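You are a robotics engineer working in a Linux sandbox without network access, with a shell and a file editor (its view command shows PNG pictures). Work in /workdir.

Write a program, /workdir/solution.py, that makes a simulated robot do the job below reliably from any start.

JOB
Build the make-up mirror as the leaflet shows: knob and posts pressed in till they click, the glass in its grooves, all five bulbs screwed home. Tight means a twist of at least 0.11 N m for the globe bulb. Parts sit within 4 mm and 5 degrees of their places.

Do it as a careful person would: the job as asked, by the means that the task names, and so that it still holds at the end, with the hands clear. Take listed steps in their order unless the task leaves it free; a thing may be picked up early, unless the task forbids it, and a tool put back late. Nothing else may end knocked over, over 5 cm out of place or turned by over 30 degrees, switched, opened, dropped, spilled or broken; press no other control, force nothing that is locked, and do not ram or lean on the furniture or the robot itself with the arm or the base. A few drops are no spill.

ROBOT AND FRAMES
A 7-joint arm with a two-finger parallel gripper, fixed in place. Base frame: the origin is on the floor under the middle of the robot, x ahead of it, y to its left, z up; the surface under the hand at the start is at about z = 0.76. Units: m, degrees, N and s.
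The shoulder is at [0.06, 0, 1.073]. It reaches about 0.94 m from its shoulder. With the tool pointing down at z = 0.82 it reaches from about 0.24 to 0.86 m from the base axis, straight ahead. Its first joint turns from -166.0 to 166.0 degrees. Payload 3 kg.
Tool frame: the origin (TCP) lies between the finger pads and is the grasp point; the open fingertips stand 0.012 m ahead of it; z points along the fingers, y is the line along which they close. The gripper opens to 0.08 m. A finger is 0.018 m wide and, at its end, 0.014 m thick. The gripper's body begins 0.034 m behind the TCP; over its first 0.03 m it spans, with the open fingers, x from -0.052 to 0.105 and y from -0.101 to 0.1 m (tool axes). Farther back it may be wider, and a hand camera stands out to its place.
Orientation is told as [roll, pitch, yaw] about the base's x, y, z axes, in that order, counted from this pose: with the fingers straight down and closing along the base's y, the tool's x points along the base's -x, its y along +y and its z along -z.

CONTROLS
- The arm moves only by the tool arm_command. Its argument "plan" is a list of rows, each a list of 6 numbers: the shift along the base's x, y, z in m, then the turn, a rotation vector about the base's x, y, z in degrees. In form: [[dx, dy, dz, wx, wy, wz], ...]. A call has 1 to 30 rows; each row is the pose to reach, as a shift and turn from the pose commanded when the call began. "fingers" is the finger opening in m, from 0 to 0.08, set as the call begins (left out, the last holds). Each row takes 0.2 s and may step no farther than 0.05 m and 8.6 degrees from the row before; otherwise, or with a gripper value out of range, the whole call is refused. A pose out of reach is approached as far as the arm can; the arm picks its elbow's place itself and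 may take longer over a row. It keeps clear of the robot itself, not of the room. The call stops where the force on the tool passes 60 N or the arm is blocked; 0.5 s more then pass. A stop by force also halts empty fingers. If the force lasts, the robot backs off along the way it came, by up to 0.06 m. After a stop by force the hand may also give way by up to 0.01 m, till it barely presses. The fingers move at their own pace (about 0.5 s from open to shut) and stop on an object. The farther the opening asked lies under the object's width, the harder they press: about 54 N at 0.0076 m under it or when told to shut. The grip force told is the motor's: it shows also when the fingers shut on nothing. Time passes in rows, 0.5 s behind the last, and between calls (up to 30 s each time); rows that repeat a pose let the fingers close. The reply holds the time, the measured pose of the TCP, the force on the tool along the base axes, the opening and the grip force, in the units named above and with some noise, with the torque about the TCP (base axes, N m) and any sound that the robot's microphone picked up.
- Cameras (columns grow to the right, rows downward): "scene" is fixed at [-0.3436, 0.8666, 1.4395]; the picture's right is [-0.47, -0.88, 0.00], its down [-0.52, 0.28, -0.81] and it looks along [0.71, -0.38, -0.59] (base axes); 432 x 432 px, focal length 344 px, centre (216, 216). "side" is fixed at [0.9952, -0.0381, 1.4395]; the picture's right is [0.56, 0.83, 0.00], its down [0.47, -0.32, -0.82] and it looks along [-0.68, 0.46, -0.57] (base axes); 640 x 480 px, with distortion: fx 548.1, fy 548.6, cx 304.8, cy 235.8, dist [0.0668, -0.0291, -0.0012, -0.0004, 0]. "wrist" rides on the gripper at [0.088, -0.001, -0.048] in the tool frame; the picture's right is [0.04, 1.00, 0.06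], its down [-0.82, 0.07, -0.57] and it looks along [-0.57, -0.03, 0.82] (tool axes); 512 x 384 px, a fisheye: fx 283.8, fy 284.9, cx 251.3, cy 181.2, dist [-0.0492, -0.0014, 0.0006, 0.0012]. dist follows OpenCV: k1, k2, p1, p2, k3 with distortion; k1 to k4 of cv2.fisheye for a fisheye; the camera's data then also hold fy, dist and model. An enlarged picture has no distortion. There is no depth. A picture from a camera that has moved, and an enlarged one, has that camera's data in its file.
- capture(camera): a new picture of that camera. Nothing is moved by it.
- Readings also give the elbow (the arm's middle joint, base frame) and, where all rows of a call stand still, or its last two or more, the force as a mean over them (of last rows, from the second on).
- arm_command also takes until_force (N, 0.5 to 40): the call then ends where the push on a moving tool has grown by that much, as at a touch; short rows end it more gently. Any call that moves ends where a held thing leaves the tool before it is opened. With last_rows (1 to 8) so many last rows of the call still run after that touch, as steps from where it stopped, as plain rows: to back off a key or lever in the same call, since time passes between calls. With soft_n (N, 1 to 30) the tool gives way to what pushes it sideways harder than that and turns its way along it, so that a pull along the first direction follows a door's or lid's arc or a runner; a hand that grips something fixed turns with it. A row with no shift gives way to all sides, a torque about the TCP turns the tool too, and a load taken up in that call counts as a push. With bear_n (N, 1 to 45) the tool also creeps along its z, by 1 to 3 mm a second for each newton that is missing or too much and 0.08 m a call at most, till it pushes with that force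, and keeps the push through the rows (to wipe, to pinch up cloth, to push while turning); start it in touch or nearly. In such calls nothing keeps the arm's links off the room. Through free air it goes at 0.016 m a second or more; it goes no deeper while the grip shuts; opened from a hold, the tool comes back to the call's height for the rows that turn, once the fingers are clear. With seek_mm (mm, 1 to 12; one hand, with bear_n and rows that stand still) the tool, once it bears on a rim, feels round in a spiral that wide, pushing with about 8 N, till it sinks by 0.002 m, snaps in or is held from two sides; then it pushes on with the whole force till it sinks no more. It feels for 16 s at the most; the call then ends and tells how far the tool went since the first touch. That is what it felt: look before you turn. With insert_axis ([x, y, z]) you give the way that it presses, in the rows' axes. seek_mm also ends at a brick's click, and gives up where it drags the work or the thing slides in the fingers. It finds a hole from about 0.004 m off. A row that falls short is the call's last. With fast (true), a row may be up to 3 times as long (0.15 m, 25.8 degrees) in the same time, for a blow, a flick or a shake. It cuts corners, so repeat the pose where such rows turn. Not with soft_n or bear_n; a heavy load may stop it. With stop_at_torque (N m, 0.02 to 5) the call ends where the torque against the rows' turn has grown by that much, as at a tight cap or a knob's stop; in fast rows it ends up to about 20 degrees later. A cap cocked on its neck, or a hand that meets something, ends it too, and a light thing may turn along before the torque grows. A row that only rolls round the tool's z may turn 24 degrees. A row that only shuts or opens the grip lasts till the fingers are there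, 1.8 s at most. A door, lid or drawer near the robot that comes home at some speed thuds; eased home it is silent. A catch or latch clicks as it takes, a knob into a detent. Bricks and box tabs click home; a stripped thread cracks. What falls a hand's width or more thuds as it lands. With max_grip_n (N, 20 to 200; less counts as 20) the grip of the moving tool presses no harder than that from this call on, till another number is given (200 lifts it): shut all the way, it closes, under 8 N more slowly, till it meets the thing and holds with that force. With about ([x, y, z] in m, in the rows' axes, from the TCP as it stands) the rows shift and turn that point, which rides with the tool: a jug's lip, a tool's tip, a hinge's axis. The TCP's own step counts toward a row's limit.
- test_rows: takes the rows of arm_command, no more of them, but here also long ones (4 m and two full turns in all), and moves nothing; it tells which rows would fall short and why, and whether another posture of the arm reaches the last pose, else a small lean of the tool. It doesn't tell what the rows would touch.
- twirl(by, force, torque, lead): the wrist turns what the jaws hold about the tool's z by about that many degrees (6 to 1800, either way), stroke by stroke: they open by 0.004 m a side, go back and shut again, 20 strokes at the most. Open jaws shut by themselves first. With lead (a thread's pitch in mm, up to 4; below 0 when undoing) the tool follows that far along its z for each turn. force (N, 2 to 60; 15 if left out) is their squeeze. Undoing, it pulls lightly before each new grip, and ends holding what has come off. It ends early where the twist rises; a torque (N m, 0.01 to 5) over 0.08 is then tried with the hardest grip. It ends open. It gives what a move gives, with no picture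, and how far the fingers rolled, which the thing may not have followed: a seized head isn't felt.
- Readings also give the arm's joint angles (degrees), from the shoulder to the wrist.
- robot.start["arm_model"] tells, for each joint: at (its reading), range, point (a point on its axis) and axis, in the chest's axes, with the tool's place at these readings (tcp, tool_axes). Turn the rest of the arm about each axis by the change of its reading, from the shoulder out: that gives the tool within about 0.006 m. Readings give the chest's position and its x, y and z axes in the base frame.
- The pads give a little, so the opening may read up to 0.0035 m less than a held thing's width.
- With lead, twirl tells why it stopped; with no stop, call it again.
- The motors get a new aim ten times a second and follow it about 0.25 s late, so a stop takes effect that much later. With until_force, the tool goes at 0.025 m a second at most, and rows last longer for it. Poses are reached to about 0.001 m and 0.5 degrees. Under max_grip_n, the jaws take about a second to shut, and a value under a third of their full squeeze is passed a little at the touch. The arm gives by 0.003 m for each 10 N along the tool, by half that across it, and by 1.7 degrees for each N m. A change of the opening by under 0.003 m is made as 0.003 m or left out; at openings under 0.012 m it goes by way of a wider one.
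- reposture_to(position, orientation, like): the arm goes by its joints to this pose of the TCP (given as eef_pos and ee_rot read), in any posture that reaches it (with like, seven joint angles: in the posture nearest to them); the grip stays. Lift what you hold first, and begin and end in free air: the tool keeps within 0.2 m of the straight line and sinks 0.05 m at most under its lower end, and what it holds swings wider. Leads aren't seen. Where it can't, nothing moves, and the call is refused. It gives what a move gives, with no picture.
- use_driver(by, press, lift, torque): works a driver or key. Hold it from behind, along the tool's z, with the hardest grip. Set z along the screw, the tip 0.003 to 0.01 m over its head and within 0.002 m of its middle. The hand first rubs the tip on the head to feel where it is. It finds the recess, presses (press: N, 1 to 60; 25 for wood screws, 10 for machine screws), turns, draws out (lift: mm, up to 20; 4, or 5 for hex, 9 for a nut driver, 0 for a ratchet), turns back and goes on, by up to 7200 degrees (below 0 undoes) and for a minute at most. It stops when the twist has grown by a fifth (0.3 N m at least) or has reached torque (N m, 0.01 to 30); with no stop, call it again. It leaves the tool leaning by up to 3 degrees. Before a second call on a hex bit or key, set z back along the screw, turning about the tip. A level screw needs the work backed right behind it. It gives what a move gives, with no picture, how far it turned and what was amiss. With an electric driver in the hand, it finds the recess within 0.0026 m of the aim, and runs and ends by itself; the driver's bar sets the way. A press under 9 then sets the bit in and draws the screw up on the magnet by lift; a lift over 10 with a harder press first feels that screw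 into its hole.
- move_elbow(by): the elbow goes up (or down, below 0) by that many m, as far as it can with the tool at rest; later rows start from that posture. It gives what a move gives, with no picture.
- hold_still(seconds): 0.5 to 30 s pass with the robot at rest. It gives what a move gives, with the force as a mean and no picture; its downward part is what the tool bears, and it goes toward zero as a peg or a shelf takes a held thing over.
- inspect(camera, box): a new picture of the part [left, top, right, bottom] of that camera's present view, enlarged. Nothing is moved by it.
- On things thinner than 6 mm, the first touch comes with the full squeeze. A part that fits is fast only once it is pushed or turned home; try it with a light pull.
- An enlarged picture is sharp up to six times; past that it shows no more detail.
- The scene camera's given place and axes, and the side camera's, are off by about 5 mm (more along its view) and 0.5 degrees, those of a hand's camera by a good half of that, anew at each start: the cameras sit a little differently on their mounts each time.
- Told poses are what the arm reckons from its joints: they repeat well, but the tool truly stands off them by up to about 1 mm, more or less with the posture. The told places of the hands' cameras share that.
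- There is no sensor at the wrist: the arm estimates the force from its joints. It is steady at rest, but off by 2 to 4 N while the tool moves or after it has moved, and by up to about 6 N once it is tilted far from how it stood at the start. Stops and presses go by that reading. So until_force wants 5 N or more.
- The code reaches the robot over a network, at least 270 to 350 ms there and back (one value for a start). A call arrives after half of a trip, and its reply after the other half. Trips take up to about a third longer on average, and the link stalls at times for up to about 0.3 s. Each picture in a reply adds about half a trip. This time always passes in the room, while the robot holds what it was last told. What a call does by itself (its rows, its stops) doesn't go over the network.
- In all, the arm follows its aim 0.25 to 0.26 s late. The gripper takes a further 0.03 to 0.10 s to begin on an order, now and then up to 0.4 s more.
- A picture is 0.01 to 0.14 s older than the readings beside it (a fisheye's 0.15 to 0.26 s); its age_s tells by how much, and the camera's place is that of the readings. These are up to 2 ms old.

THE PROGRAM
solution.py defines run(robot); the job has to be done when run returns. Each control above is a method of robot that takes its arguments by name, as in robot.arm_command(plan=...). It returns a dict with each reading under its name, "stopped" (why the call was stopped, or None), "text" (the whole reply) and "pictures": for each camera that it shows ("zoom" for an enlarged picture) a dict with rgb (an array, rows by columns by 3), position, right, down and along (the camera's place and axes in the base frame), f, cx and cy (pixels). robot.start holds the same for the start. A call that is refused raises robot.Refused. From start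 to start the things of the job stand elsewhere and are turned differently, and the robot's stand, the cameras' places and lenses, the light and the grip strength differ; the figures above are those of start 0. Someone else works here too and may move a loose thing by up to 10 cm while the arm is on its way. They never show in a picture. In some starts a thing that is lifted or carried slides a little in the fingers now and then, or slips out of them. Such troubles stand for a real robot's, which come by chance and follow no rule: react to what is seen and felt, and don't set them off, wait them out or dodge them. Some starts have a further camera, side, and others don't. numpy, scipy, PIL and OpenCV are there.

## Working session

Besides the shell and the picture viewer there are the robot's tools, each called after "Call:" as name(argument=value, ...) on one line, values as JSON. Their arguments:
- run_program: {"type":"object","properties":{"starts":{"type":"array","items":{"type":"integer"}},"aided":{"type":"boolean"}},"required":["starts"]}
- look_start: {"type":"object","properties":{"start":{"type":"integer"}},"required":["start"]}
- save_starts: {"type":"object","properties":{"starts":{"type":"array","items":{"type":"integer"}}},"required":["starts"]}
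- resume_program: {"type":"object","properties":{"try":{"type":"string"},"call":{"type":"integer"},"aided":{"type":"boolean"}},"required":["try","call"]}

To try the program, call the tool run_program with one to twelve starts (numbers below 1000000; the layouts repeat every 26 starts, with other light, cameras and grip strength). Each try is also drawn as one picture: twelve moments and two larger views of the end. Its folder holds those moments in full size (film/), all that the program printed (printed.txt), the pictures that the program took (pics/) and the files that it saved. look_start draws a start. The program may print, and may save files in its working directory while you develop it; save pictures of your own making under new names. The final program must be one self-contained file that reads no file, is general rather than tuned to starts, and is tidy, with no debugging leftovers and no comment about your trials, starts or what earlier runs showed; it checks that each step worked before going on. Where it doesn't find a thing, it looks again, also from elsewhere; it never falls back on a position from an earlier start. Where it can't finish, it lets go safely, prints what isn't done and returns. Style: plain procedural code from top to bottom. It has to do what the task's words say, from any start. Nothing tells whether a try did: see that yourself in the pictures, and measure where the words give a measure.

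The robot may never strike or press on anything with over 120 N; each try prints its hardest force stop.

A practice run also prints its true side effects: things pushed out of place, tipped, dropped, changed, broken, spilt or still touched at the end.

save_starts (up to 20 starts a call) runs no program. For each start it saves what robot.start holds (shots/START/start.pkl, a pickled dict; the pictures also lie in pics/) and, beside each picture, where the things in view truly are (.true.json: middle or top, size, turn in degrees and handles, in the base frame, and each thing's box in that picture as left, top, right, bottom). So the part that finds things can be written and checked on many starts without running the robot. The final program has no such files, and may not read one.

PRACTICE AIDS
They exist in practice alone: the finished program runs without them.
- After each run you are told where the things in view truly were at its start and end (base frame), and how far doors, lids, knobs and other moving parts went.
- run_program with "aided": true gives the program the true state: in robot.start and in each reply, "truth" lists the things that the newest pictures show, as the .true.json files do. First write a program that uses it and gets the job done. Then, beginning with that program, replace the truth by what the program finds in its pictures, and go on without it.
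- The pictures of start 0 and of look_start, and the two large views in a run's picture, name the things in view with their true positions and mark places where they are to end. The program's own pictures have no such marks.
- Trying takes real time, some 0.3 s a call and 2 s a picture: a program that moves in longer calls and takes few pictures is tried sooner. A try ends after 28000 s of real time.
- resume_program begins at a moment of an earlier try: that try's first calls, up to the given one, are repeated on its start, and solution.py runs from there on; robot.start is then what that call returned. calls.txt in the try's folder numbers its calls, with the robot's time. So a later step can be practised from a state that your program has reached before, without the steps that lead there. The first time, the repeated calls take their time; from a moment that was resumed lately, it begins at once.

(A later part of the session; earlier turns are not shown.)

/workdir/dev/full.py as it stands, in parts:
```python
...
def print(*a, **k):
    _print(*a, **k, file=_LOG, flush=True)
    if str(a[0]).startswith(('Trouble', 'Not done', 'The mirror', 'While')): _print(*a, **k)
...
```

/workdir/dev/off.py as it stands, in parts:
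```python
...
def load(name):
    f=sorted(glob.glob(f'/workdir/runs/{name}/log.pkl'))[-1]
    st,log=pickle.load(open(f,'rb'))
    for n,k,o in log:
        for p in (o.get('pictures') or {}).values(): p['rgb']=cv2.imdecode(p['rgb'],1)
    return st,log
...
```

Call:
run_program(starts=[1,4,5,6,7,8,9,10,11,12,14,18], aided=true)

```text
start 1: the program ran to its end; ended at 402 s after 194 calls; force stops 0; side effects: none; picture: runs/027_start1/film.png
truly, at the start (base frame, m): mirror base middle [0.474, 0.57, 0.787], turned -51.0 degrees; mirror glass middle [0.223, 0.718, 0.827], turned 94.0 degrees; bulb rail middle [0.524, 0.28, 0.785], turned -51.0 degrees; dimmer knob middle [0.364, 0.403, 0.776], turned 134.0 degrees; grooved post middle [0.389, 0.727, 0.845], turned 129.0 degrees; grooved post middle [0.609, 0.453, 0.845], turned 129.0 degrees; globe bulb middle [0.682, 0.201, 0.775], turned 44.0 degrees; globe bulb middle [0.508, 0.196, 0.777], turned -41.0 degrees; globe bulb middle [0.549, 0.399, 0.797], turned -51.0 degrees; globe bulb middle [0.79, 0.46, 0.775], turned -155.0 degrees; globe bulb middle [0.683, 0.428, 0.781], turned 114.0 degrees
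truly, at the end (base frame, m): mirror base middle [0.469, 0.586, 0.787], turned -49.0 degrees; mirror glass middle [0.223, 0.718, 0.827], turned 94.0 degrees; bulb rail middle [0.524, 0.28, 0.785], turned -51.0 degrees; dimmer knob middle [0.447, 0.566, 0.804], turned -105.0 degrees; grooved post middle [0.425, 0.667, 0.852], turned 131.0 degrees; grooved post middle [0.545, 0.532, 0.852], turned 131.0 degrees; globe bulb middle [0.682, 0.201, 0.775], turned 44.0 degrees; globe bulb middle [0.508, 0.196, 0.777], turned -41.0 degrees; globe bulb middle [0.549, 0.399, 0.797], turned -51.0 degrees; globe bulb middle [0.791, 0.461, 0.775], turned -152.0 degrees; globe bulb middle [0.683, 0.428, 0.781], turned 114.0 degrees; lipstick stand middle [0.881, 0.575, 0.776], turned 159.0 degrees; face wash tube middle [0.846, 0.282, 0.776], turned 127.0 degrees; face wash tube cap middle [0.785, 0.237, 0.791], turned 127.0 degrees; tumbler middle [1.038, 0.415, 0.808], turned 12.0 degrees; trinket dish middle [0.998, 0.616, 0.774], turned 45.0 degrees
truly, parts that move: upper vanity chest drawer slides from 0 (shut) to 150 (open) mm: 0 at the start, 0 to 0 on the way, 0 at the end; lower vanity chest drawer slides from 0 (shut) to 150 (open) mm: 0 at the start, 0 to 0 on the way, 0 at the end
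Trouble: there is no clear way
Trouble: there is no clear way
Trouble: there is no clear way
Trouble: there is no clear way
Trouble: there is no clear way
Trouble: there is no clear way
While withdrawing: there is no clear way
Not done: glass, rail, bulb 1, bulb 2, bulb 3, bulb 4, bulb 5

start 4: the program ran to its end; ended at 1886 s after 713 calls; force stops 0; side effects: none; picture: runs/027_start4/film.png
truly, at the start (base frame, m): mirror base middle [0.683, 0.101, 0.791], turned -89.0 degrees; mirror glass middle [0.585, 0.392, 0.832], turned -179.0 degrees; bulb rail middle [0.54, -0.162, 0.789], turned -89.0 degrees; dimmer knob middle [0.626, 0.317, 0.78], turned 164.0 degrees; grooved post middle [0.713, 0.28, 0.85], turned 91.0 degrees; grooved post middle [0.717, -0.077, 0.85], turned 91.0 degrees; globe bulb middle [0.624, -0.204, 0.785], turned -174.0 degrees; globe bulb middle [0.497, 0.068, 0.785], turned -73.0 degrees; globe bulb middle [0.573, 0.074, 0.785], turned 141.0 degrees; globe bulb middle [0.678, -0.238, 0.785], turned 101.0 degrees; globe bulb middle [0.758, -0.129, 0.785], turned -90.0 degrees
truly, at the end (base frame, m): mirror base middle [0.69, 0.101, 0.791], turned -96.0 degrees; mirror glass middle [0.711, 0.098, 0.861], turned -96.0 degrees; bulb rail middle [0.711, 0.099, 0.943], turned -96.0 degrees; dimmer knob middle [0.659, 0.105, 0.809], turned 113.0 degrees; grooved post middle [0.721, 0.19, 0.857], turned 83.0 degrees; grooved post middle [0.701, 0.008, 0.857], turned 83.0 degrees; globe bulb middle [0.698, -0.016, 0.976], turned 35.0 degrees; globe bulb middle [0.723, 0.214, 0.976], turned 11.0 degrees; globe bulb middle [0.717, 0.156, 0.976], turned 75.0 degrees; globe bulb middle [0.704, 0.041,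 0.976], turned -26.0 degrees; globe bulb middle [0.711, 0.099, 0.976], turned -3.0 degrees
truly, parts that move: upper vanity chest drawer slides from 0 (shut) to 150 (open) mm: 0 at the start, 0 to 0 on the way, 0 at the end; swing mirror turns from -15 (shut) to 18 (open) degrees: 0 at the start, 0 to 0 on the way, 0 at the end; lower vanity chest drawer slides from 0 (shut) to 150 (open) mm: 0 at the start, 0 to 0 on the way, 0 at the end
Trouble: the knob is not where it was
Trouble: the knob did not go all the way down
Trouble: the knob did not go all the way down
The mirror is built.

start 5: the program ran to its end; ended at 2002 s after 758 calls; force stops 0; side effects: none; picture: runs/027_start5/film.png
truly, at the start (base frame, m): mirror base middle [0.297, 0.646, 0.787], turned -44.0 degrees; mirror glass middle [0.032, 0.754, 0.827], turned -92.0 degrees; bulb rail middle [0.382, 0.363, 0.785], turned -44.0 degrees; dimmer knob middle [-0.002, 0.706, 0.776], turned 67.0 degrees; grooved post middle [0.194, 0.791, 0.845], turned 46.0 degrees; grooved post middle [0.446, 0.546, 0.845], turned 136.0 degrees; globe bulb middle [0.599, 0.254, 0.775], turned -129.0 degrees; globe bulb middle [0.457, 0.369, 0.781], turned -139.0 degrees; globe bulb middle [0.212, 0.563, 0.781], turned -42.0 degrees; globe bulb middle [0.527, 0.582, 0.775], turned -162.0 degrees; globe bulb middle [0.468, 0.665, 0.775], turned 118.0 degrees; teal work board middle [0.264, 0.611, 0.775], turned -44.0 degrees
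truly, at the end (base frame, m): mirror base middle [0.279, 0.641, 0.787], turned -68.0 degrees; mirror glass middle [0.299, 0.65, 0.856], turned 112.0 degrees; bulb rail middle [0.299, 0.649, 0.937], turned 112.0 degrees; dimmer knob middle [0.251, 0.63, 0.805], turned 64.0 degrees; grooved post middle [0.266, 0.733, 0.853], turned 112.0 degrees; grooved post middle [0.332, 0.565, 0.853], turned 111.0 degrees; globe bulb middle [0.342, 0.543, 0.97], turned -103.0 degrees; globe bulb middle [0.32, 0.596, 0.97], turned 85.0 degrees; globe bulb middle [0.278, 0.702, 0.97], turned -117.0 degrees; globe bulb middle [0.299, 0.649, 0.97], turned 100.0 degrees; globe bulb middle [0.256, 0.755, 0.97], turned 157.0 degrees; teal work board middle [0.251, 0.606, 0.775], turned -43.0 degrees
truly, parts that move: upper vanity chest drawer slides from 0 (shut) to 150 (open) mm: 0 at the start, 0 to 0 on the way, 0 at the end; lower vanity chest drawer slides from 0 (shut) to 150 (open) mm: 0 at the start, 0 to 0 on the way, 0 at the end; swing mirror turns from -15 (shut) to 18 (open) degrees: 0 at the start, 0 to 0 on the way, 0 at the end
Trouble: there is no clear way
Trouble: there is no clear way
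Trouble: the fingers met something beside the bulb
The mirror is built.

start 6: the program ran to its end; ended at 1582 s after 589 calls; force stops 0; side effects: none; picture: runs/027_start6/film.png
truly, at the start (base frame, m): mirror base middle [0.421, 0.503, 0.79], turned -49.0 degrees; mirror glass middle [0.173, 0.643, 0.831], turned -7.0 degrees; bulb rail middle [0.484, 0.211, 0.788], turned -49.0 degrees; dimmer knob middle [0.334, 0.344, 0.779], turned 165.0 degrees; grooved post middle [0.328, 0.658, 0.849], turned 131.0 degrees; grooved post middle [0.563, 0.391, 0.849], turned 132.0 degrees; globe bulb middle [0.607, 0.218, 0.801], turned -49.0 degrees; globe bulb middle [0.672, 0.159, 0.778], turned 30.0 degrees; globe bulb middle [0.366, 0.376, 0.784], turned -118.0 degrees; globe bulb middle [0.712, 0.319, 0.784], turned 113.0 degrees; globe bulb middle [0.668, 0.415, 0.78], turned 41.0 degrees; teal work board middle [0.384, 0.471, 0.779], turned -49.0 degrees
truly, at the end (base frame, m): mirror base middle [0.415, 0.502, 0.79], turned -91.0 degrees; mirror glass middle [0.436, 0.502, 0.86], turned 89.0 degrees; bulb rail middle [0.436, 0.502, 0.942], turned 89.0 degrees; dimmer knob middle [0.385, 0.503, 0.808], turned 171.0 degrees; grooved post middle [0.438, 0.593, 0.857], turned 89.0 degrees; grooved post middle [0.435, 0.411, 0.857], turned 89.0 degrees; globe bulb middle [0.438, 0.618, 0.975], turned 70.0 degrees; globe bulb middle [0.435, 0.444, 0.975], turned -145.0 degrees; globe bulb middle [0.434, 0.387, 0.975], turned -155.0 degrees; globe bulb middle [0.436, 0.502, 0.975], turned -22.0 degrees; globe bulb middle [0.437, 0.56, 0.975], turned 158.0 degrees
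truly, parts that move: upper vanity chest drawer slides from 0 (shut) to 150 (open) mm: 0 at the start, 0 to 0 on the way, 0 at the end; lower vanity chest drawer slides from 0 (shut) to 150 (open) mm: 0 at the start, 0 to 0 on the way, 0 at the end; swing mirror turns from -15 (shut) to 18 (open) degrees: 0 at the start, 0 to 0 on the way, 0 at the end
Trouble: the glass did not go all the way down
Trouble: there is no room to grip the bulb
Trouble: there is no room to grip the bulb
The mirror is built.

start 7: the program ran to its end; ended at 1570 s after 536 calls; force stops 0; side effects: none; picture: runs/027_start7/film.png
truly, at the start (base frame, m): mirror base middle [0.362, 0.571, 0.788], turned -48.0 degrees; mirror glass middle [0.098, 0.733, 0.83], turned -86.0 degrees; bulb rail middle [0.428, 0.272, 0.786], turned -48.0 degrees; dimmer knob middle [0.325, 0.47, 0.776], turned -18.0 degrees; grooved post middle [0.266, 0.73, 0.848], turned 132.0 degrees; grooved post middle [0.508, 0.457, 0.848], turned 132.0 degrees; globe bulb middle [0.437, 0.18, 0.781], turned -45.0 degrees; globe bulb middle [0.501, 0.338, 0.799], turned -48.0 degrees; globe bulb middle [0.449, 0.397, 0.799], turned -48.0 degrees; globe bulb middle [0.596, 0.309, 0.787], turned -111.0 degrees; globe bulb middle [0.586, 0.428, 0.781], turned 123.0 degrees; teal work board middle [0.324, 0.538, 0.776], turned -48.0 degrees; make-up mirror leaflet middle [0.524, 0.814, 1.054], turned -51.0 degrees
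truly, at the end (base frame, m): mirror base middle [0.363, 0.572, 0.788], turned -50.0 degrees; mirror glass middle [0.38, 0.587, 0.859], turned -50.0 degrees; bulb rail middle [0.379, 0.586, 0.944], turned 130.0 degrees; dimmer knob middle [0.339, 0.552, 0.806], turned -4.0 degrees; grooved post middle [0.32, 0.659, 0.856], turned 130.0 degrees; grooved post middle [0.44, 0.514, 0.856], turned 130.0 degrees; globe bulb middle [0.379, 0.586, 0.978], turned 66.0 degrees; globe bulb middle [0.341, 0.632, 0.978], turned -102.0 degrees; globe bulb middle [0.303, 0.678, 0.978], turned 19.0 degrees; globe bulb middle [0.417, 0.541, 0.978], turned -69.0 degrees; globe bulb middle [0.454, 0.495, 0.978], turned 47.0 degrees; teal work board middle [0.326, 0.538, 0.776], turned -48.0 degrees
truly, parts that move: upper vanity chest drawer slides from 0 (shut) to 150 (open) mm: 0 at the start, 0 to 0 on the way, 0 at the end; lower vanity chest drawer slides from 0 (shut) to 150 (open) mm: 0 at the start, 0 to 0 on the way, 0 at the end; swing mirror turns from -15 (shut) to 18 (open) degrees: 0 at the start, 0 to 0 on the way, 0 at the end
Trouble: the post stands too high
The mirror is built.

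start 8: the program ran to its end; ended at 969 s after 408 calls; force stops 0; side effects: none; picture: runs/027_start8/film.png
truly, at the start (base frame, m): mirror base middle [0.401, 0.487, 0.782], turned -56.0 degrees; mirror glass middle [0.204, 0.645, 0.821], turned 19.0 degrees; bulb rail middle [0.427, 0.201, 0.78], turned -56.0 degrees; dimmer knob middle [0.101, 0.669, 0.771], turned 110.0 degrees; grooved post middle [0.33, 0.646, 0.838], turned 127.0 degrees; grooved post middle [0.524, 0.363, 0.838], turned -56.0 degrees; globe bulb middle [0.556, 0.232, 0.776], turned 42.0 degrees; globe bulb middle [0.503, 0.254, 0.792], turned -56.0 degrees; globe bulb middle [0.578, 0.095, 0.77], turned -69.0 degrees; globe bulb middle [0.659, 0.216, 0.776], turned -56.0 degrees; globe bulb middle [0.575, 0.519, 0.77], turned 102.0 degrees; teal work board middle [0.362, 0.46, 0.77], turned -56.0 degrees
truly, at the end (base frame, m): mirror base middle [0.395, 0.486, 0.782], turned -64.0 degrees; mirror glass middle [0.413, 0.496, 0.849], turned 116.0 degrees; bulb rail middle [0.413, 0.496, 0.928], turned 116.0 degrees; dimmer knob middle [0.368, 0.474, 0.799], turned -174.0 degrees; grooved post middle [0.375, 0.574, 0.846], turned 116.0 degrees; grooved post middle [0.451, 0.416, 0.846], turned 116.0 degrees; globe bulb middle [0.556, 0.232, 0.776], turned 42.0 degrees; globe bulb middle [0.365, 0.596, 0.959], turned -37.0 degrees; globe bulb middle [0.389, 0.546, 0.959], turned -166.0 degrees; globe bulb middle [0.66, 0.216, 0.776], turned -56.0 degrees; globe bulb middle [0.575, 0.519, 0.77], turned 100.0 degrees; hand cream tube middle [0.653, 0.7, 0.787], turned 34.0 degrees; teal work board middle [0.362, 0.46, 0.77], turned -56.0 degrees; hand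 cream tube cap middle [0.623, 0.745, 0.792], turned 34.0 degrees; lower vanity chest drawer middle [0.608, 0.767, 0.791], slid to 0.0 (shut 0.0, open 0.15); lipstick stand middle [0.854, 0.589, 0.772], turned 124.0 degrees
truly, parts that move: upper vanity chest drawer slides from 0 (shut) to 150 (open) mm: 0 at the start, 0 to 0 on the way, 0 at the end; lower vanity chest drawer slides from 0 (shut) to 150 (open) mm: 0 at the start, 0 to 0 on the way, 0 at the end; swing mirror turns from -15 (shut) to 18 (open) degrees: 0 at the start, 0 to 0 on the way, 0 at the end
Trouble: there is no clear way
Trouble: there is no clear way
Trouble: there is no clear way
Trouble: there is no clear way
Trouble: there is no clear way
Trouble: there is no clear way
While withdrawing: there is no clear way
Not done: bulb 1, bulb 3, bulb 4

start 9: the program ran to its end; ended at 1654 s after 682 calls; force stops 0; side effects: none; picture: runs/027_start9/film.png
truly, at the start (base frame, m): mirror base middle [0.403, 0.605, 0.788], turned -44.0 degrees; mirror glass middle [0.151, 0.712, 0.827], turned 175.0 degrees; bulb rail middle [0.489, 0.329, 0.786], turned -44.0 degrees; dimmer knob middle [0.149, 0.627, 0.777], turned 81.0 degrees; grooved post middle [0.301, 0.747, 0.844], turned 136.0 degrees; grooved post middle [0.55, 0.509, 0.844], turned 136.0 degrees; globe bulb middle [0.68, 0.315, 0.776], turned 49.0 degrees; globe bulb middle [0.58, 0.375, 0.782], turned 171.0 degrees; globe bulb middle [0.225, 0.569, 0.782], turned 100.0 degrees; globe bulb middle [0.728, 0.412, 0.781], turned -45.0 degrees; globe bulb middle [0.635, 0.507, 0.781], turned 60.0 degrees; face wash tube cap middle [0.748, 0.309, 0.796], turned 134.0 degrees
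truly, at the end (base frame, m): mirror base middle [0.405, 0.592, 0.788], turned -55.0 degrees; mirror glass middle [0.422, 0.604, 0.855], turned -55.0 degrees; bulb rail middle [0.422, 0.605, 0.935], turned 125.0 degrees; dimmer knob middle [0.381, 0.575, 0.805], turned 84.0 degrees; grooved post middle [0.372, 0.677, 0.852], turned 125.0 degrees; grooved post middle [0.472, 0.531, 0.852], turned 124.0 degrees; globe bulb middle [0.454, 0.559, 0.966], turned 141.0 degrees; globe bulb middle [0.477, 0.323, 0.781], turned 159.0 degrees; globe bulb middle [0.391, 0.651, 0.966], turned 121.0 degrees; globe bulb middle [0.422, 0.605, 0.966], turned 125.0 degrees; globe bulb middle [0.359, 0.697, 0.966], turned 113.0 degrees; face wash tube cap middle [0.748, 0.309, 0.796], turned 134.0 degrees; teal work board middle [0.373, 0.571, 0.776], turned -44.0 degrees; face wash tube middle [0.81, 0.369, 0.78], turned 134.0 degrees
truly, parts that move: upper vanity chest drawer slides from 0 (shut) to 150 (open) mm: 0 at the start, 0 to 0 on the way, 0 at the end; lower vanity chest drawer slides from 0 (shut) to 150 (open) mm: 0 at the start, 0 to 0 on the way, 0 at the end; swing mirror turns from -15 (shut) to 18 (open) degrees: 0 at the start, 0 to 0 on the way, 0 at the end
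Trouble: the bulb did not get tight
Trouble: the bulb is not to be seen in its seat
Trouble: the bulb is not where it was
Trouble: the bulb is not where it was
Trouble: the bulb did not go into its socket
Trouble: the mirror is not where it was
While withdrawing: the bulb is not where it was
Not done: bulb 3, bulb 4

start 10: the program ran to its end; ended at 1750 s after 675 calls; force stops 0; side effects: none; picture: runs/027_start10/film.png
truly, at the start (base frame, m): mirror base middle [0.362, 0.486, 0.776], turned -45.0 degrees; mirror glass middle [0.107, 0.607, 0.815], turned -119.0 degrees; bulb rail middle [0.439, 0.209, 0.774], turned -45.0 degrees; dimmer knob middle [0.054, 0.577, 0.765], turned 60.0 degrees; grooved post middle [0.264, 0.63, 0.832], turned 135.0 degrees; grooved post middle [0.505, 0.387, 0.832], turned 135.0 degrees; globe bulb middle [0.452, 0.108, 0.766], turned 6.0 degrees; globe bulb middle [0.504, 0.275, 0.786], turned -45.0 degrees; globe bulb middle [0.185, 0.405, 0.77], turned 137.0 degrees; globe bulb middle [0.675, 0.275, 0.77], turned 23.0 degrees; globe bulb middle [0.597, 0.368, 0.77], turned -174.0 degrees; teal work board middle [0.328, 0.453, 0.765], turned -45.0 degrees; face wash tube cap middle [0.696, 0.195, 0.783], turned 133.0 degrees; face wash tube middle [0.756, 0.251, 0.767], turned 133.0 degrees
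truly, at the end (base frame, m): mirror base middle [0.357, 0.467, 0.776], turned -69.0 degrees; mirror glass middle [0.376, 0.475, 0.843], turned -69.0 degrees; bulb rail middle [0.371, 0.472, 0.924], turned -69.0 degrees; dimmer knob middle [0.329, 0.457, 0.793], turned 64.0 degrees; grooved post middle [0.344, 0.557, 0.84], turned 111.0 degrees; grooved post middle [0.407, 0.392, 0.84], turned -69.0 degrees; globe bulb middle [0.4, 0.364, 0.959], turned 76.0 degrees; globe bulb middle [0.322, 0.572, 0.954], turned 24.0 degrees; globe bulb middle [0.342, 0.52, 0.954], turned 6.0 degrees; globe bulb middle [0.382, 0.417, 0.954], turned 72.0 degrees; globe bulb middle [0.362, 0.469, 0.954], turned 81.0 degrees; teal work board middle [0.328, 0.453, 0.765], turned -45.0 degrees; face wash tube cap middle [0.696, 0.195, 0.783], turned 133.0 degrees
truly, parts that move: upper vanity chest drawer slides from 0 (shut) to 150 (open) mm: 0 at the start, 0 to 0 on the way, 0 at the end; lower vanity chest drawer slides from 0 (shut) to 150 (open) mm: 0 at the start, 0 to 0 on the way, 0 at the end; swing mirror turns from -15 (shut) to 18 (open) degrees: 0 at the start, 0 to 0 on the way, 0 at the end
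Trouble: the bulb did not get tight
Trouble: the mirror is not where it was
Trouble: the fingers met something beside the bulb
Trouble: the bulb is not to be seen in its seat
Trouble: there is no room to grip the bulb
Trouble: there is no room to grip the bulb
Not done: bulb 3

start 11: the program ran to its end; ended at 1595 s after 598 calls; force stops 0; side effects: none; picture: runs/027_start11/film.png
truly, at the start (base frame, m): mirror base middle [0.318, 0.537, 0.778], turned -43.0 degrees; mirror glass middle [0.04, 0.656, 0.819], turned 26.0 degrees; bulb rail middle [0.41, 0.251, 0.776], turned -43.0 degrees; dimmer knob middle [0.079, 0.707, 0.767], turned 65.0 degrees; grooved post middle [0.209, 0.683, 0.837], turned 137.0 degrees; grooved post middle [0.471, 0.439, 0.837], turned 137.0 degrees; globe bulb middle [0.464, 0.096, 0.766], turned -103.0 degrees; globe bulb middle [0.475, 0.323, 0.789], turned -43.0 degrees; globe bulb middle [0.216, 0.431, 0.772], turned -131.0 degrees; globe bulb middle [0.538, 0.344, 0.772], turned 128.0 degrees; globe bulb middle [0.361, 0.674, 0.766], turned 165.0 degrees; teal work board middle [0.284, 0.501, 0.766], turned -43.0 degrees; face wash tube cap middle [0.669, 0.248, 0.783], turned 135.0 degrees; face wash tube middle [0.726, 0.304, 0.768], turned 135.0 degrees
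truly, at the end (base frame, m): mirror base middle [0.317, 0.536, 0.778], turned -43.0 degrees; mirror glass middle [0.332, 0.552, 0.848], turned 137.0 degrees; bulb rail middle [0.332, 0.551, 0.931], turned -42.0 degrees; dimmer knob middle [0.296, 0.513, 0.796], turned 66.0 degrees; grooved post middle [0.264, 0.614, 0.845], turned 137.0 degrees; grooved post middle [0.399, 0.49, 0.845], turned 137.0 degrees; globe bulb middle [0.375, 0.512, 0.964], turned 179.0 degrees; globe bulb middle [0.246, 0.629, 0.964], turned -138.0 degrees; globe bulb middle [0.289, 0.59, 0.964], turned -8.0 degrees; globe bulb middle [0.332, 0.551, 0.964], turned 60.0 degrees; globe bulb middle [0.361, 0.674, 0.766], turned 165.0 degrees; teal work board middle [0.284, 0.501, 0.766], turned -43.0 degrees; face wash tube cap middle [0.669, 0.248, 0.783], turned 135.0 degrees
truly, parts that move: upper vanity chest drawer slides from 0 (shut) to 150 (open) mm: 0 at the start, 0 to 0 on the way, 0 at the end; swing mirror turns from -15 (shut) to 18 (open) degrees: 0 at the start, 0 to 0 on the way, 0 at the end; lower vanity chest drawer slides from 0 (shut) to 150 (open) mm: 0 at the start, 0 to 0 on the way, 0 at the end
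Trouble: the glass did not go all the way down
Trouble: there is no room to grip the bulb
Trouble: there is no room to grip the bulb
Trouble: there is no room to grip the bulb
Trouble: there is no room to grip the bulb
Trouble: there is no room to grip the bulb
Trouble: there is no room to grip the bulb
Not done: bulb 5

start 12: the program ran to its end; ended at 1498 s after 547 calls; force stops 0; side effects: none; picture: runs/027_start12/film.png
truly, at the start (base frame, m): mirror base middle [0.223, 0.637, 0.776], turned -44.0 degrees; mirror glass middle [-0.009, 0.775, 0.816], turned -144.0 degrees; bulb rail middle [0.308, 0.357, 0.774], turned -44.0 degrees; dimmer knob middle [-0.129, 0.74, 0.765], turned 28.0 degrees; grooved post middle [0.12, 0.781, 0.833], turned 136.0 degrees; grooved post middle [0.371, 0.539, 0.833], turned 136.0 degrees; globe bulb middle [0.4, 0.356, 0.775], turned -177.0 degrees; globe bulb middle [0.309, 0.272, 0.766], turned 63.0 degrees; globe bulb middle [0.066, 0.487, 0.764], turned 154.0 degrees; globe bulb middle [0.561, 0.483, 0.766], turned 129.0 degrees; globe bulb middle [0.306, 0.732, 0.764], turned -44.0 degrees; teal work board middle [0.19, 0.602, 0.764], turned -44.0 degrees; face wash tube cap middle [0.565, 0.338, 0.785], turned 134.0 degrees; face wash tube middle [0.628, 0.399, 0.768], turned 134.0 degrees; make-up mirror leaflet middle [0.37, 0.88, 1.043], turned -43.0 degrees
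truly, at the end (base frame, m): mirror base middle [0.22, 0.637, 0.776], turned -83.0 degrees; mirror glass middle [0.241, 0.641, 0.844], turned -83.0 degrees; bulb rail middle [0.241, 0.64, 0.925], turned 97.0 degrees; dimmer knob middle [0.191, 0.633, 0.793], turned 50.0 degrees; grooved post middle [0.229, 0.729, 0.841], turned 97.0 degrees; grooved post middle [0.252, 0.551, 0.841], turned 97.0 degrees; globe bulb middle [0.248, 0.584, 0.957], turned 68.0 degrees; globe bulb middle [0.255, 0.527, 0.957], turned 42.0 degrees; globe bulb middle [0.241, 0.64, 0.957], turned 75.0 degrees; globe bulb middle [0.233, 0.696, 0.957], turned -68.0 degrees; globe bulb middle [0.226, 0.752, 0.957], turned 4.0 degrees; face wash tube cap middle [0.565, 0.338, 0.785], turned 134.0 degrees; teal work board middle [0.19, 0.602, 0.764], turned -44.0 degrees
truly, parts that move: upper vanity chest drawer slides from 0 (shut) to 150 (open) mm: 0 at the start, 0 to 0 on the way, 0 at the end; swing mirror turns from -15 (shut) to 18 (open) degrees: 0 at the start, 0 to 0 on the way, 0 at the end; lower vanity chest drawer slides from 0 (shut) to 150 (open) mm: 0 at the start, 0 to 0 on the way, 0 at the end
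Trouble: there is no clear way
The mirror is built.

start 14: the program ran to its end; ended at 1011 s after 503 calls; force stops 0; side effects: none; picture: runs/027_start14/film.png
truly, at the start (base frame, m): mirror base middle [0.285, 0.642, 0.781], turned -38.0 degrees; mirror glass middle [0.027, 0.735, 0.821], turned -69.0 degrees; bulb rail middle [0.399, 0.369, 0.779], turned -38.0 degrees; dimmer knob middle [-0.075, 0.7, 0.77], turned 107.0 degrees; grooved post middle [0.166, 0.777, 0.839], turned -42.0 degrees; grooved post middle [0.444, 0.559, 0.839], turned 140.0 degrees; globe bulb middle [0.62, 0.317, 0.769], turned 128.0 degrees; globe bulb middle [0.192, 0.53, 0.774], turned -127.0 degrees; globe bulb middle [0.163, 0.474, 0.773], turned -140.0 degrees; globe bulb middle [0.601, 0.438, 0.774], turned 38.0 degrees; globe bulb middle [0.456, 0.676, 0.769], turned 131.0 degrees; teal work board middle [0.255, 0.604, 0.769], turned -38.0 degrees
truly, at the end (base frame, m): mirror base middle [0.285, 0.642, 0.781], turned -38.0 degrees; mirror glass middle [0.299, 0.658, 0.85], turned -38.0 degrees; bulb rail middle [0.298, 0.659, 0.932], turned 142.0 degrees; dimmer knob middle [0.266, 0.618, 0.798], turned 137.0 degrees; grooved post middle [0.227, 0.715, 0.847], turned -38.0 degrees; grooved post middle [0.369, 0.602, 0.847], turned 142.0 degrees; globe bulb middle [0.62, 0.317, 0.769], turned 128.0 degrees; globe bulb middle [0.192, 0.53, 0.774], turned -127.0 degrees; globe bulb middle [0.163, 0.474, 0.773], turned -140.0 degrees; globe bulb middle [0.601, 0.438, 0.774], turned 38.0 degrees; globe bulb middle [0.121, 0.638, 0.775], turned -123.0 degrees
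truly, parts that move: upper vanity chest drawer slides from 0 (shut) to 150 (open) mm: 0 at the start, 0 to 0 on the way, 0 at the end; lower vanity chest drawer slides from 0 (shut) to 150 (open) mm: 0 at the start, 0 to 0 on the way, 0 at the end; swing mirror turns from -15 (shut) to 18 (open) degrees: 0 at the start, 0 to 0 on the way, 0 at the end
Trouble: the rail is not to be seen in its seat
Trouble: not to be seen: rail
Trouble: no rail is to be seen
Trouble: no rail is to be seen
Trouble: no rail is to be seen
Trouble: no rail is to be seen
Not done: rail, bulb 1, bulb 2, bulb 3, bulb 4, bulb 5

start 18: the program ran to its end; ended at 1420 s after 545 calls; force stops 0; side effects: none; picture: runs/027_start18/film.png
truly, at the start (base frame, m): mirror base middle [0.446, 0.542, 0.777], turned -48.0 degrees; mirror glass middle [0.195, 0.667, 0.819], turned -126.0 degrees; bulb rail middle [0.512, 0.242, 0.775], turned -48.0 degrees; dimmer knob middle [0.153, 0.676, 0.765], turned -49.0 degrees; grooved post middle [0.349, 0.701, 0.837], turned 132.0 degrees; grooved post middle [0.592, 0.427, 0.837], turned 132.0 degrees; globe bulb middle [0.634, 0.129, 0.764], turned 30.0 degrees; globe bulb middle [0.335, 0.382, 0.77], turned -131.0 degrees; globe bulb middle [0.292, 0.443, 0.77], turned 5.0 degrees; globe bulb middle [0.75, 0.294, 0.77], turned -86.0 degrees; globe bulb middle [0.694, 0.409, 0.77], turned 75.0 degrees
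truly, at the end (base frame, m): mirror base middle [0.447, 0.542, 0.777], turned -48.0 degrees; mirror glass middle [0.463, 0.558, 0.848], turned -48.0 degrees; bulb rail middle [0.463, 0.556, 0.933], turned 132.0 degrees; dimmer knob middle [0.423, 0.521, 0.795], turned 149.0 degrees; grooved post middle [0.4, 0.627, 0.845], turned -48.0 degrees; grooved post middle [0.526, 0.487, 0.845], turned 132.0 degrees; globe bulb middle [0.502, 0.512, 0.967], turned 148.0 degrees; globe bulb middle [0.383, 0.645, 0.967], turned -156.0 degrees; globe bulb middle [0.423, 0.6, 0.967], turned -127.0 degrees; globe bulb middle [0.542, 0.468, 0.967], turned -78.0 degrees; globe bulb middle [0.463, 0.556, 0.967], turned -66.0 degrees
truly, parts that move: upper vanity chest drawer slides from 0 (shut) to 150 (open) mm: 0 at the start, 0 to 0 on the way, 0 at the end; lower vanity chest drawer slides from 0 (shut) to 150 (open) mm: 0 at the start, 0 to 0 on the way, 0 at the end; swing mirror turns from -15 (shut) to 18 (open) degrees: 0 at the start, 0 to 0 on the way, 0 at the end
The mirror is built.
```

```bash
cd /workdir
for s in 6 12 5 9 10; do echo "-- $s"; grep -A3 "twirl" runs/027_start$s/dev.txt | grep "twirl\|  rail\|Troub" | sed 's/the twist at the wrist rose to the torque asked for/T/; s/{.fingers rolled.: //; s/ z [0-9.]* \[.*\]//; s/ | -*0.0 -*0.0//' | tr -s ' ' | tr '\n' ' ' | sed 's/twirl 1080/\n/g'; echo; done
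```

```text
-- 6
 
 0.06 None 930.0}  twirl 540 0.06 T 89.0}  twirl 30 0.14 T 12.0}  rail (-0.3 -16.7 0.4 -9.5) 0.88  
 0.06 None 920.0}  twirl 540 0.06 T 121.0}  twirl 30 0.14 T 12.0}  rail (-0.0 -7.8 0.4 -6.9) 0.89  
 0.06 None 900.0}  twirl 540 0.06 T 136.0}  twirl 30 0.14 T 12.0}  rail (0.2 -1.2 0.3 -9.8) 0.76  
 0.06 None 900.0}  twirl 540 0.06 T 136.0}  twirl 30 0.14 T 12.0}  rail (0.5 6.9 0.4 -7.6) 0.81  
 0.06 None 890.0}  twirl 540 0.06 T 137.0}  twirl 30 0.14 T 12.0}  rail (1.0 12.9 0.0 -7.4) 0.84 
-- 12
 
 0.06 None 930.0}  twirl 540 0.06 T 22.0}  twirl 30 0.14 T 11.0}  rail (-1.3 -18.8 0.3 -9.9) 0.90  
 0.06 None 910.0}  twirl 540 0.06 T 42.0}  twirl 30 0.14 T 2.0}  rail (-1.7 -6.5 0.1 -6.7) 0.82  
 0.06 None 900.0}  twirl 540 0.06 T 42.0}  twirl 30 0.14 T 2.0}  rail (0.2 -1.2 0.1 -6.9) 0.79  
 0.06 None 891.0}  twirl 540 0.06 T 64.0}  twirl 30 0.14 T 2.0}  rail (-0.2 6.4 0.4 -6.1) 0.86  
 0.06 None 880.0}  twirl 540 0.06 T 64.0}  twirl 30 0.14 T 11.0}  rail (1.9 16.2 -0.1 -8.5) 0.70 
-- 5
 
 0.06 T 770.0}  twirl 30 0.14 T 2.0}  rail (0.7 -10.8 0.1 -6.1) 0.89  
 0.06 T 786.0}  twirl 30 0.14 T 2.0}  rail (0.5 -5.3 -0.1 -5.3) 0.91  
 0.06 T 796.0}  twirl 30 0.14 T 2.0}  rail (0.9 -0.8 -0.1 -4.4) 0.92  
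 0.06 T 801.0}  twirl 30 0.14 T 2.0}  rail (1.1 5.0 -0.0 -5.5) 0.78  
 0.06 T 790.0}  twirl 30 0.14 T 3.0}  rail (-0.5 6.5 -0.1 -3.4) 0.80 
-- 9
 
 0.06 T 832.0}  twirl 30 0.14 T 2.0}  rail (0.7 -10.2 1.0 -4.8) 0.91  
 0.06 T 821.0}  twirl 30 0.14 T 2.0}  rail (-0.8 -4.7 0.9 -5.2) 0.90  
 0.06 T 873.0}  twirl 30 0.14 T 2.0}  rail (-1.4 -1.2 0.4 -5.2) 0.88  
 0.06 None 910.0}  twirl 540 0.06 the grip shut on nothing 0.0}  twirl 360 0.06 the jaws are shut, and hold nothing 0.0}  rail (1.3 -1.7 0.2 1.4) 0.42 Trouble: the bulb did not get tight 
-- 10
 
 0.06 None 771.0}  twirl 540 0.06 T 184.0}  twirl 30 0.14 T 2.0}  rail (0.6 -4.4 0.3 -1.5) 0.94  
 0.06 None 910.0}  twirl 540 0.06 T 42.0}  twirl 30 0.14 T 2.0}  rail (-1.1 -6.3 0.2 -5.9) 0.92  
 0.06 None 920.0}  twirl 540 0.06 T 42.0}  twirl 30 0.14 T 12.0}  rail (-0.3 -0.3 0.3 -7.9) 0.85  
 0.06 None 900.0}  twirl 540 0.06 T 42.0}  twirl 30 0.14 T 2.0}  rail (-0.2 4.9 -0.1 -5.1) 0.73  
 0.06 the grip shut on nothing 275.0}  twirl 540 0.06 the jaws are shut, and hold nothing 0.0}  twirl 360 0.06 the jaws are shut, and hold nothing 0.0}  rail (0.1 0.0 -0.0 -0.1) 0.11 Trouble: the bulb did not get tight 
```

```bash
cd /workdir && cat > dev/twirls.py <<'E'
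# per twirl: rolled, true change of rail yaw, bulb yaw relative to the rail (0/180 = hard stop), bulb height over rail
import pickle,sys,numpy as np
for run in sys.argv[1:]:
    st,log=pickle.load(open('/workdir/runs/'+run+'/log.pkl','rb')); print(run,end=''); last=None
    for i,(n,k,o) in enumerate(log):
        T=o.get('truth') or []; r=[t for t in T if t['name'].endswith('rail')]
        if n=='twirl' and r:
            b=min((t for t in T if t['name'].endswith('bulb')),key=lambda t:np.linalg.norm(np.subtract(t['centre'],o['eef_pos'])))
            if log[i-1][0]!='twirl': print('\n  %d'%(i+1),end=' ')
            print('| %.2f%s rolled %d spin %d rel %d z %d tilt %d'%(k['torque'],'T' if 'rose' in str(o['stopped']) else '-',o['fingers rolled'],(r[0]['yaw']-last+180)%360-180,(b['yaw']-r[0]['yaw']+180)%360-180,round(1e3*(b['centre'][2]-r[0]['centre'][2])),b['tilt']),end=' ')
        if r: last=r[0]['yaw']
    print()
E
python dev/twirls.py 027_start6 027_start12 027_start5 027_start18 027_start7 027_start9 027_start10; python - <<'E'
import pickle
st,log=pickle.load(open('/workdir/runs/027_start6/log.pkl','rb'))
print([o['text'] for n,k,o in log if n=='twirl'][2][:900])
E
```

```text
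027_start6
  318 | 0.06- rolled 930 spin -1 rel 106 z 34 tilt 0 | 0.06T rolled 89 spin 1 rel -12 z 33 tilt 0 | 0.14T rolled 12 spin -10 rel -19 z 33 tilt 0 
  363 | 0.06- rolled 920 spin 0 rel -157 z 34 tilt 0 | 0.06T rolled 121 spin 0 rel 80 z 33 tilt 0 | 0.14T rolled 12 spin -7 rel 69 z 33 tilt 0 
  409 | 0.06- rolled 900 spin 0 rel 41 z 34 tilt 0 | 0.06T rolled 136 spin 1 rel -104 z 33 tilt 0 | 0.14T rolled 12 spin -11 rel -111 z 33 tilt 0 
  456 | 0.06- rolled 900 spin 0 rel -80 z 34 tilt 0 | 0.06T rolled 136 spin 0 rel 139 z 33 tilt 0 | 0.14T rolled 12 spin -7 rel 125 z 33 tilt 0 
  576 | 0.06- rolled 890 spin -1 rel -80 z 34 tilt 0 | 0.06T rolled 137 spin 0 rel 128 z 33 tilt 0 | 0.14T rolled 12 spin -7 rel 116 z 33 tilt 0 
027_start12
  331 | 0.06- rolled 930 spin 0 rel -54 z 32 tilt 0 | 0.06T rolled 22 spin 0 rel -84 z 32 tilt 0 | 0.14T rolled 11 spin -10 rel -93 z 32 tilt 0 
  379 | 0.06- rolled 910 spin 0 rel -106 z 32 tilt 0 | 0.06T rolled 42 spin 0 rel -157 z 32 tilt 0 | 0.14T rolled 2 spin -6 rel -166 z 32 tilt 0 
  433 | 0.06- rolled 900 spin 0 rel 46 z 32 tilt 0 | 0.06T rolled 42 spin 0 rel -13 z 32 tilt 0 | 0.14T rolled 2 spin -7 rel -22 z 32 tilt 0 
  482 | 0.06- rolled 891 spin -1 rel 48 z 32 tilt 0 | 0.06T rolled 64 spin 1 rel -25 z 32 tilt 0 | 0.14T rolled 2 spin -7 rel -29 z 32 tilt 0 
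  535 | 0.06- rolled 880 spin 0 rel 35 z 33 tilt 0 | 0.06T rolled 64 spin 0 rel -44 z 32 tilt 0 | 0.14T rolled 11 spin -9 rel -55 z 32 tilt 0 
027_start5
  567 | 0.06T rolled 770 spin 0 rel 55 z 33 tilt 0 | 0.14T rolled 2 spin -6 rel 45 z 33 tilt 0 
  609 | 0.06T rolled 786 spin 0 rel 142 z 33 tilt 0 | 0.14T rolled 2 spin -6 rel 131 z 33 tilt 0 
  656 | 0.06T rolled 796 spin 1 rel 0 z 33 tilt 0 | 0.14T rolled 2 spin -5 rel -12 z 33 tilt 0 
  701 | 0.06T rolled 801 spin -1 rel -16 z 33 tilt 0 | 0.14T rolled 2 spin -5 rel -26 z 33 tilt 0 
  747 | 0.06T rolled 790 spin 0 rel 158 z 33 tilt 0 | 0.14T rolled 3 spin -3 rel 145 z 33 tilt 0 
027_start18
  346 | 0.06T rolled 744 spin 0 rel 84 z 34 tilt 0 | 0.14T rolled 2 spin 0 rel 72 z 34 tilt 0 
  395 | 0.06T rolled 754 spin 0 rel 114 z 34 tilt 0 | 0.14T rolled 2 spin 0 rel 101 z 34 tilt 0 
  444 | 0.06T rolled 754 spin 0 rel 173 z 34 tilt 0 | 0.14T rolled 2 spin 0 rel 163 z 34 tilt 0 
  489 | 0.06T rolled 755 spin 0 rel 29 z 34 tilt 0 | 0.14T rolled 2 spin 0 rel 16 z 34 tilt 0 
  533 | 0.06T rolled 729 spin 0 rel 163 z 34 tilt 0 | 0.14T rolled 18 spin 0 rel 150 z 34 tilt 0 
027_start7
  331 | 0.06- rolled 930 spin 0 rel -44 z 34 tilt 0 | 0.06T rolled 43 spin 0 rel -100 z 34 tilt 0 | 0.14T rolled 12 spin 0 rel -111 z 34 tilt 0 
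  378 | 0.06- rolled 920 spin 0 rel -152 z 34 tilt 0 | 0.06T rolled 65 spin 0 rel 142 z 34 tilt 0 | 0.14T rolled 12 spin -1 rel 129 z 34 tilt 0 
  425 | 0.06- rolled 930 spin 0 rel 6 z 34 tilt 0 | 0.06T rolled 42 spin 1 rel -57 z 34 tilt 0 | 0.14T rolled 12 spin -2 rel -63 z 34 tilt 0 
  474 | 0.06- rolled 920 spin 0 rel -121 z 34 tilt 0 | 0.06T rolled 64 spin 0 rel 172 z 34 tilt 0 | 0.14T rolled 11 spin 0 rel 161 z 34 tilt 0 
  524 | 0.06- rolled 910 spin 0 rel 6 z 34 tilt 0 | 0.06T rolled 71 spin 0 rel -71 z 34 tilt 0 | 0.14T rolled 2 spin 0 rel -83 z 34 tilt 0 
027_start9
  308 | 0.06T rolled 832 spin 1 rel -1 z 31 tilt 0 | 0.14T rolled 2 spin -6 rel -11 z 31 tilt 0 
  359 | 0.06T rolled 821 spin -1 rel 10 z 31 tilt 0 | 0.14T rolled 2 spin -5 rel -3 z 31 tilt 0 
  405 | 0.06T rolled 873 spin 0 rel 15 z 31 tilt 0 | 0.14T rolled 2 spin -5 rel 1 z 31 tilt 0 
  455 | 0.06- rolled 910 spin 0 rel 17 z 31 tilt 0 | 0.06- rolled 0 spin 1 rel 18 z 31 tilt 0 | 0.06- rolled 0 spin 0 rel 18 z 31 tilt 0 
027_start10
  352 | 0.06- rolled 771 spin 0 rel -68 z 33 tilt 0 | 0.06T rolled 184 spin 0 rel 107 z 32 tilt 0 | 0.14T rolled 2 spin -2 rel 93 z 32 tilt 0 
  398 | 0.06- rolled 910 spin 0 rel 135 z 32 tilt 0 | 0.06T rolled 42 spin 0 rel 82 z 32 tilt 0 | 0.14T rolled 2 spin -6 rel 76 z 32 tilt 0 
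  443 | 0.06- rolled 920 spin 0 rel -150 z 32 tilt 0 | 0.06T rolled 42 spin 1 rel 158 z 32 tilt 0 | 0.14T rolled 12 spin -9 rel 149 z 32 tilt 0 
  491 | 0.06- rolled 900 spin 0 rel -151 z 32 tilt 0 | 0.06T rolled 42 spin 1 rel 149 z 32 tilt 0 | 0.14T rolled 2 spin -6 rel 140 z 32 tilt 0 
  535 | 0.06- rolled 275 spin -3 rel 145 z 35 tilt 17 | 0.06- rolled 0 spin 0 rel 145 z 35 tilt 17 | 0.06- rolled 0 spin 0 rel 145 z 35 tilt 17 
time_s: 712.0
eef_pos: [0.36, 0.6018, 0.9907]
ee_rot: [0.0, -0.1, 48.8]
ft_force: [0.3, -0.6, -1.1]
mean force: [0.35, -0.68, -1.12]
ft_torque: [0.4, -0.05, -0.02]
width: 0.0513
finger_force: 0.0
joint angles: [51.9, 26.4, 13.6, 94.7, -7.0, 59.7, 19.0]
elbow: [0.176, 0.1791, 1.3201]
chest position: [-0.0, -0.0001, 1.0728]
chest axes: [[1.0, 0.0, 0.0], [0.0, 1.0, 0.0], [0.0, 0.0, 1.0]]
fingers rolled: 12.0
strokes: 2
stopped: the twist at the wrist rose to the torque asked for
```

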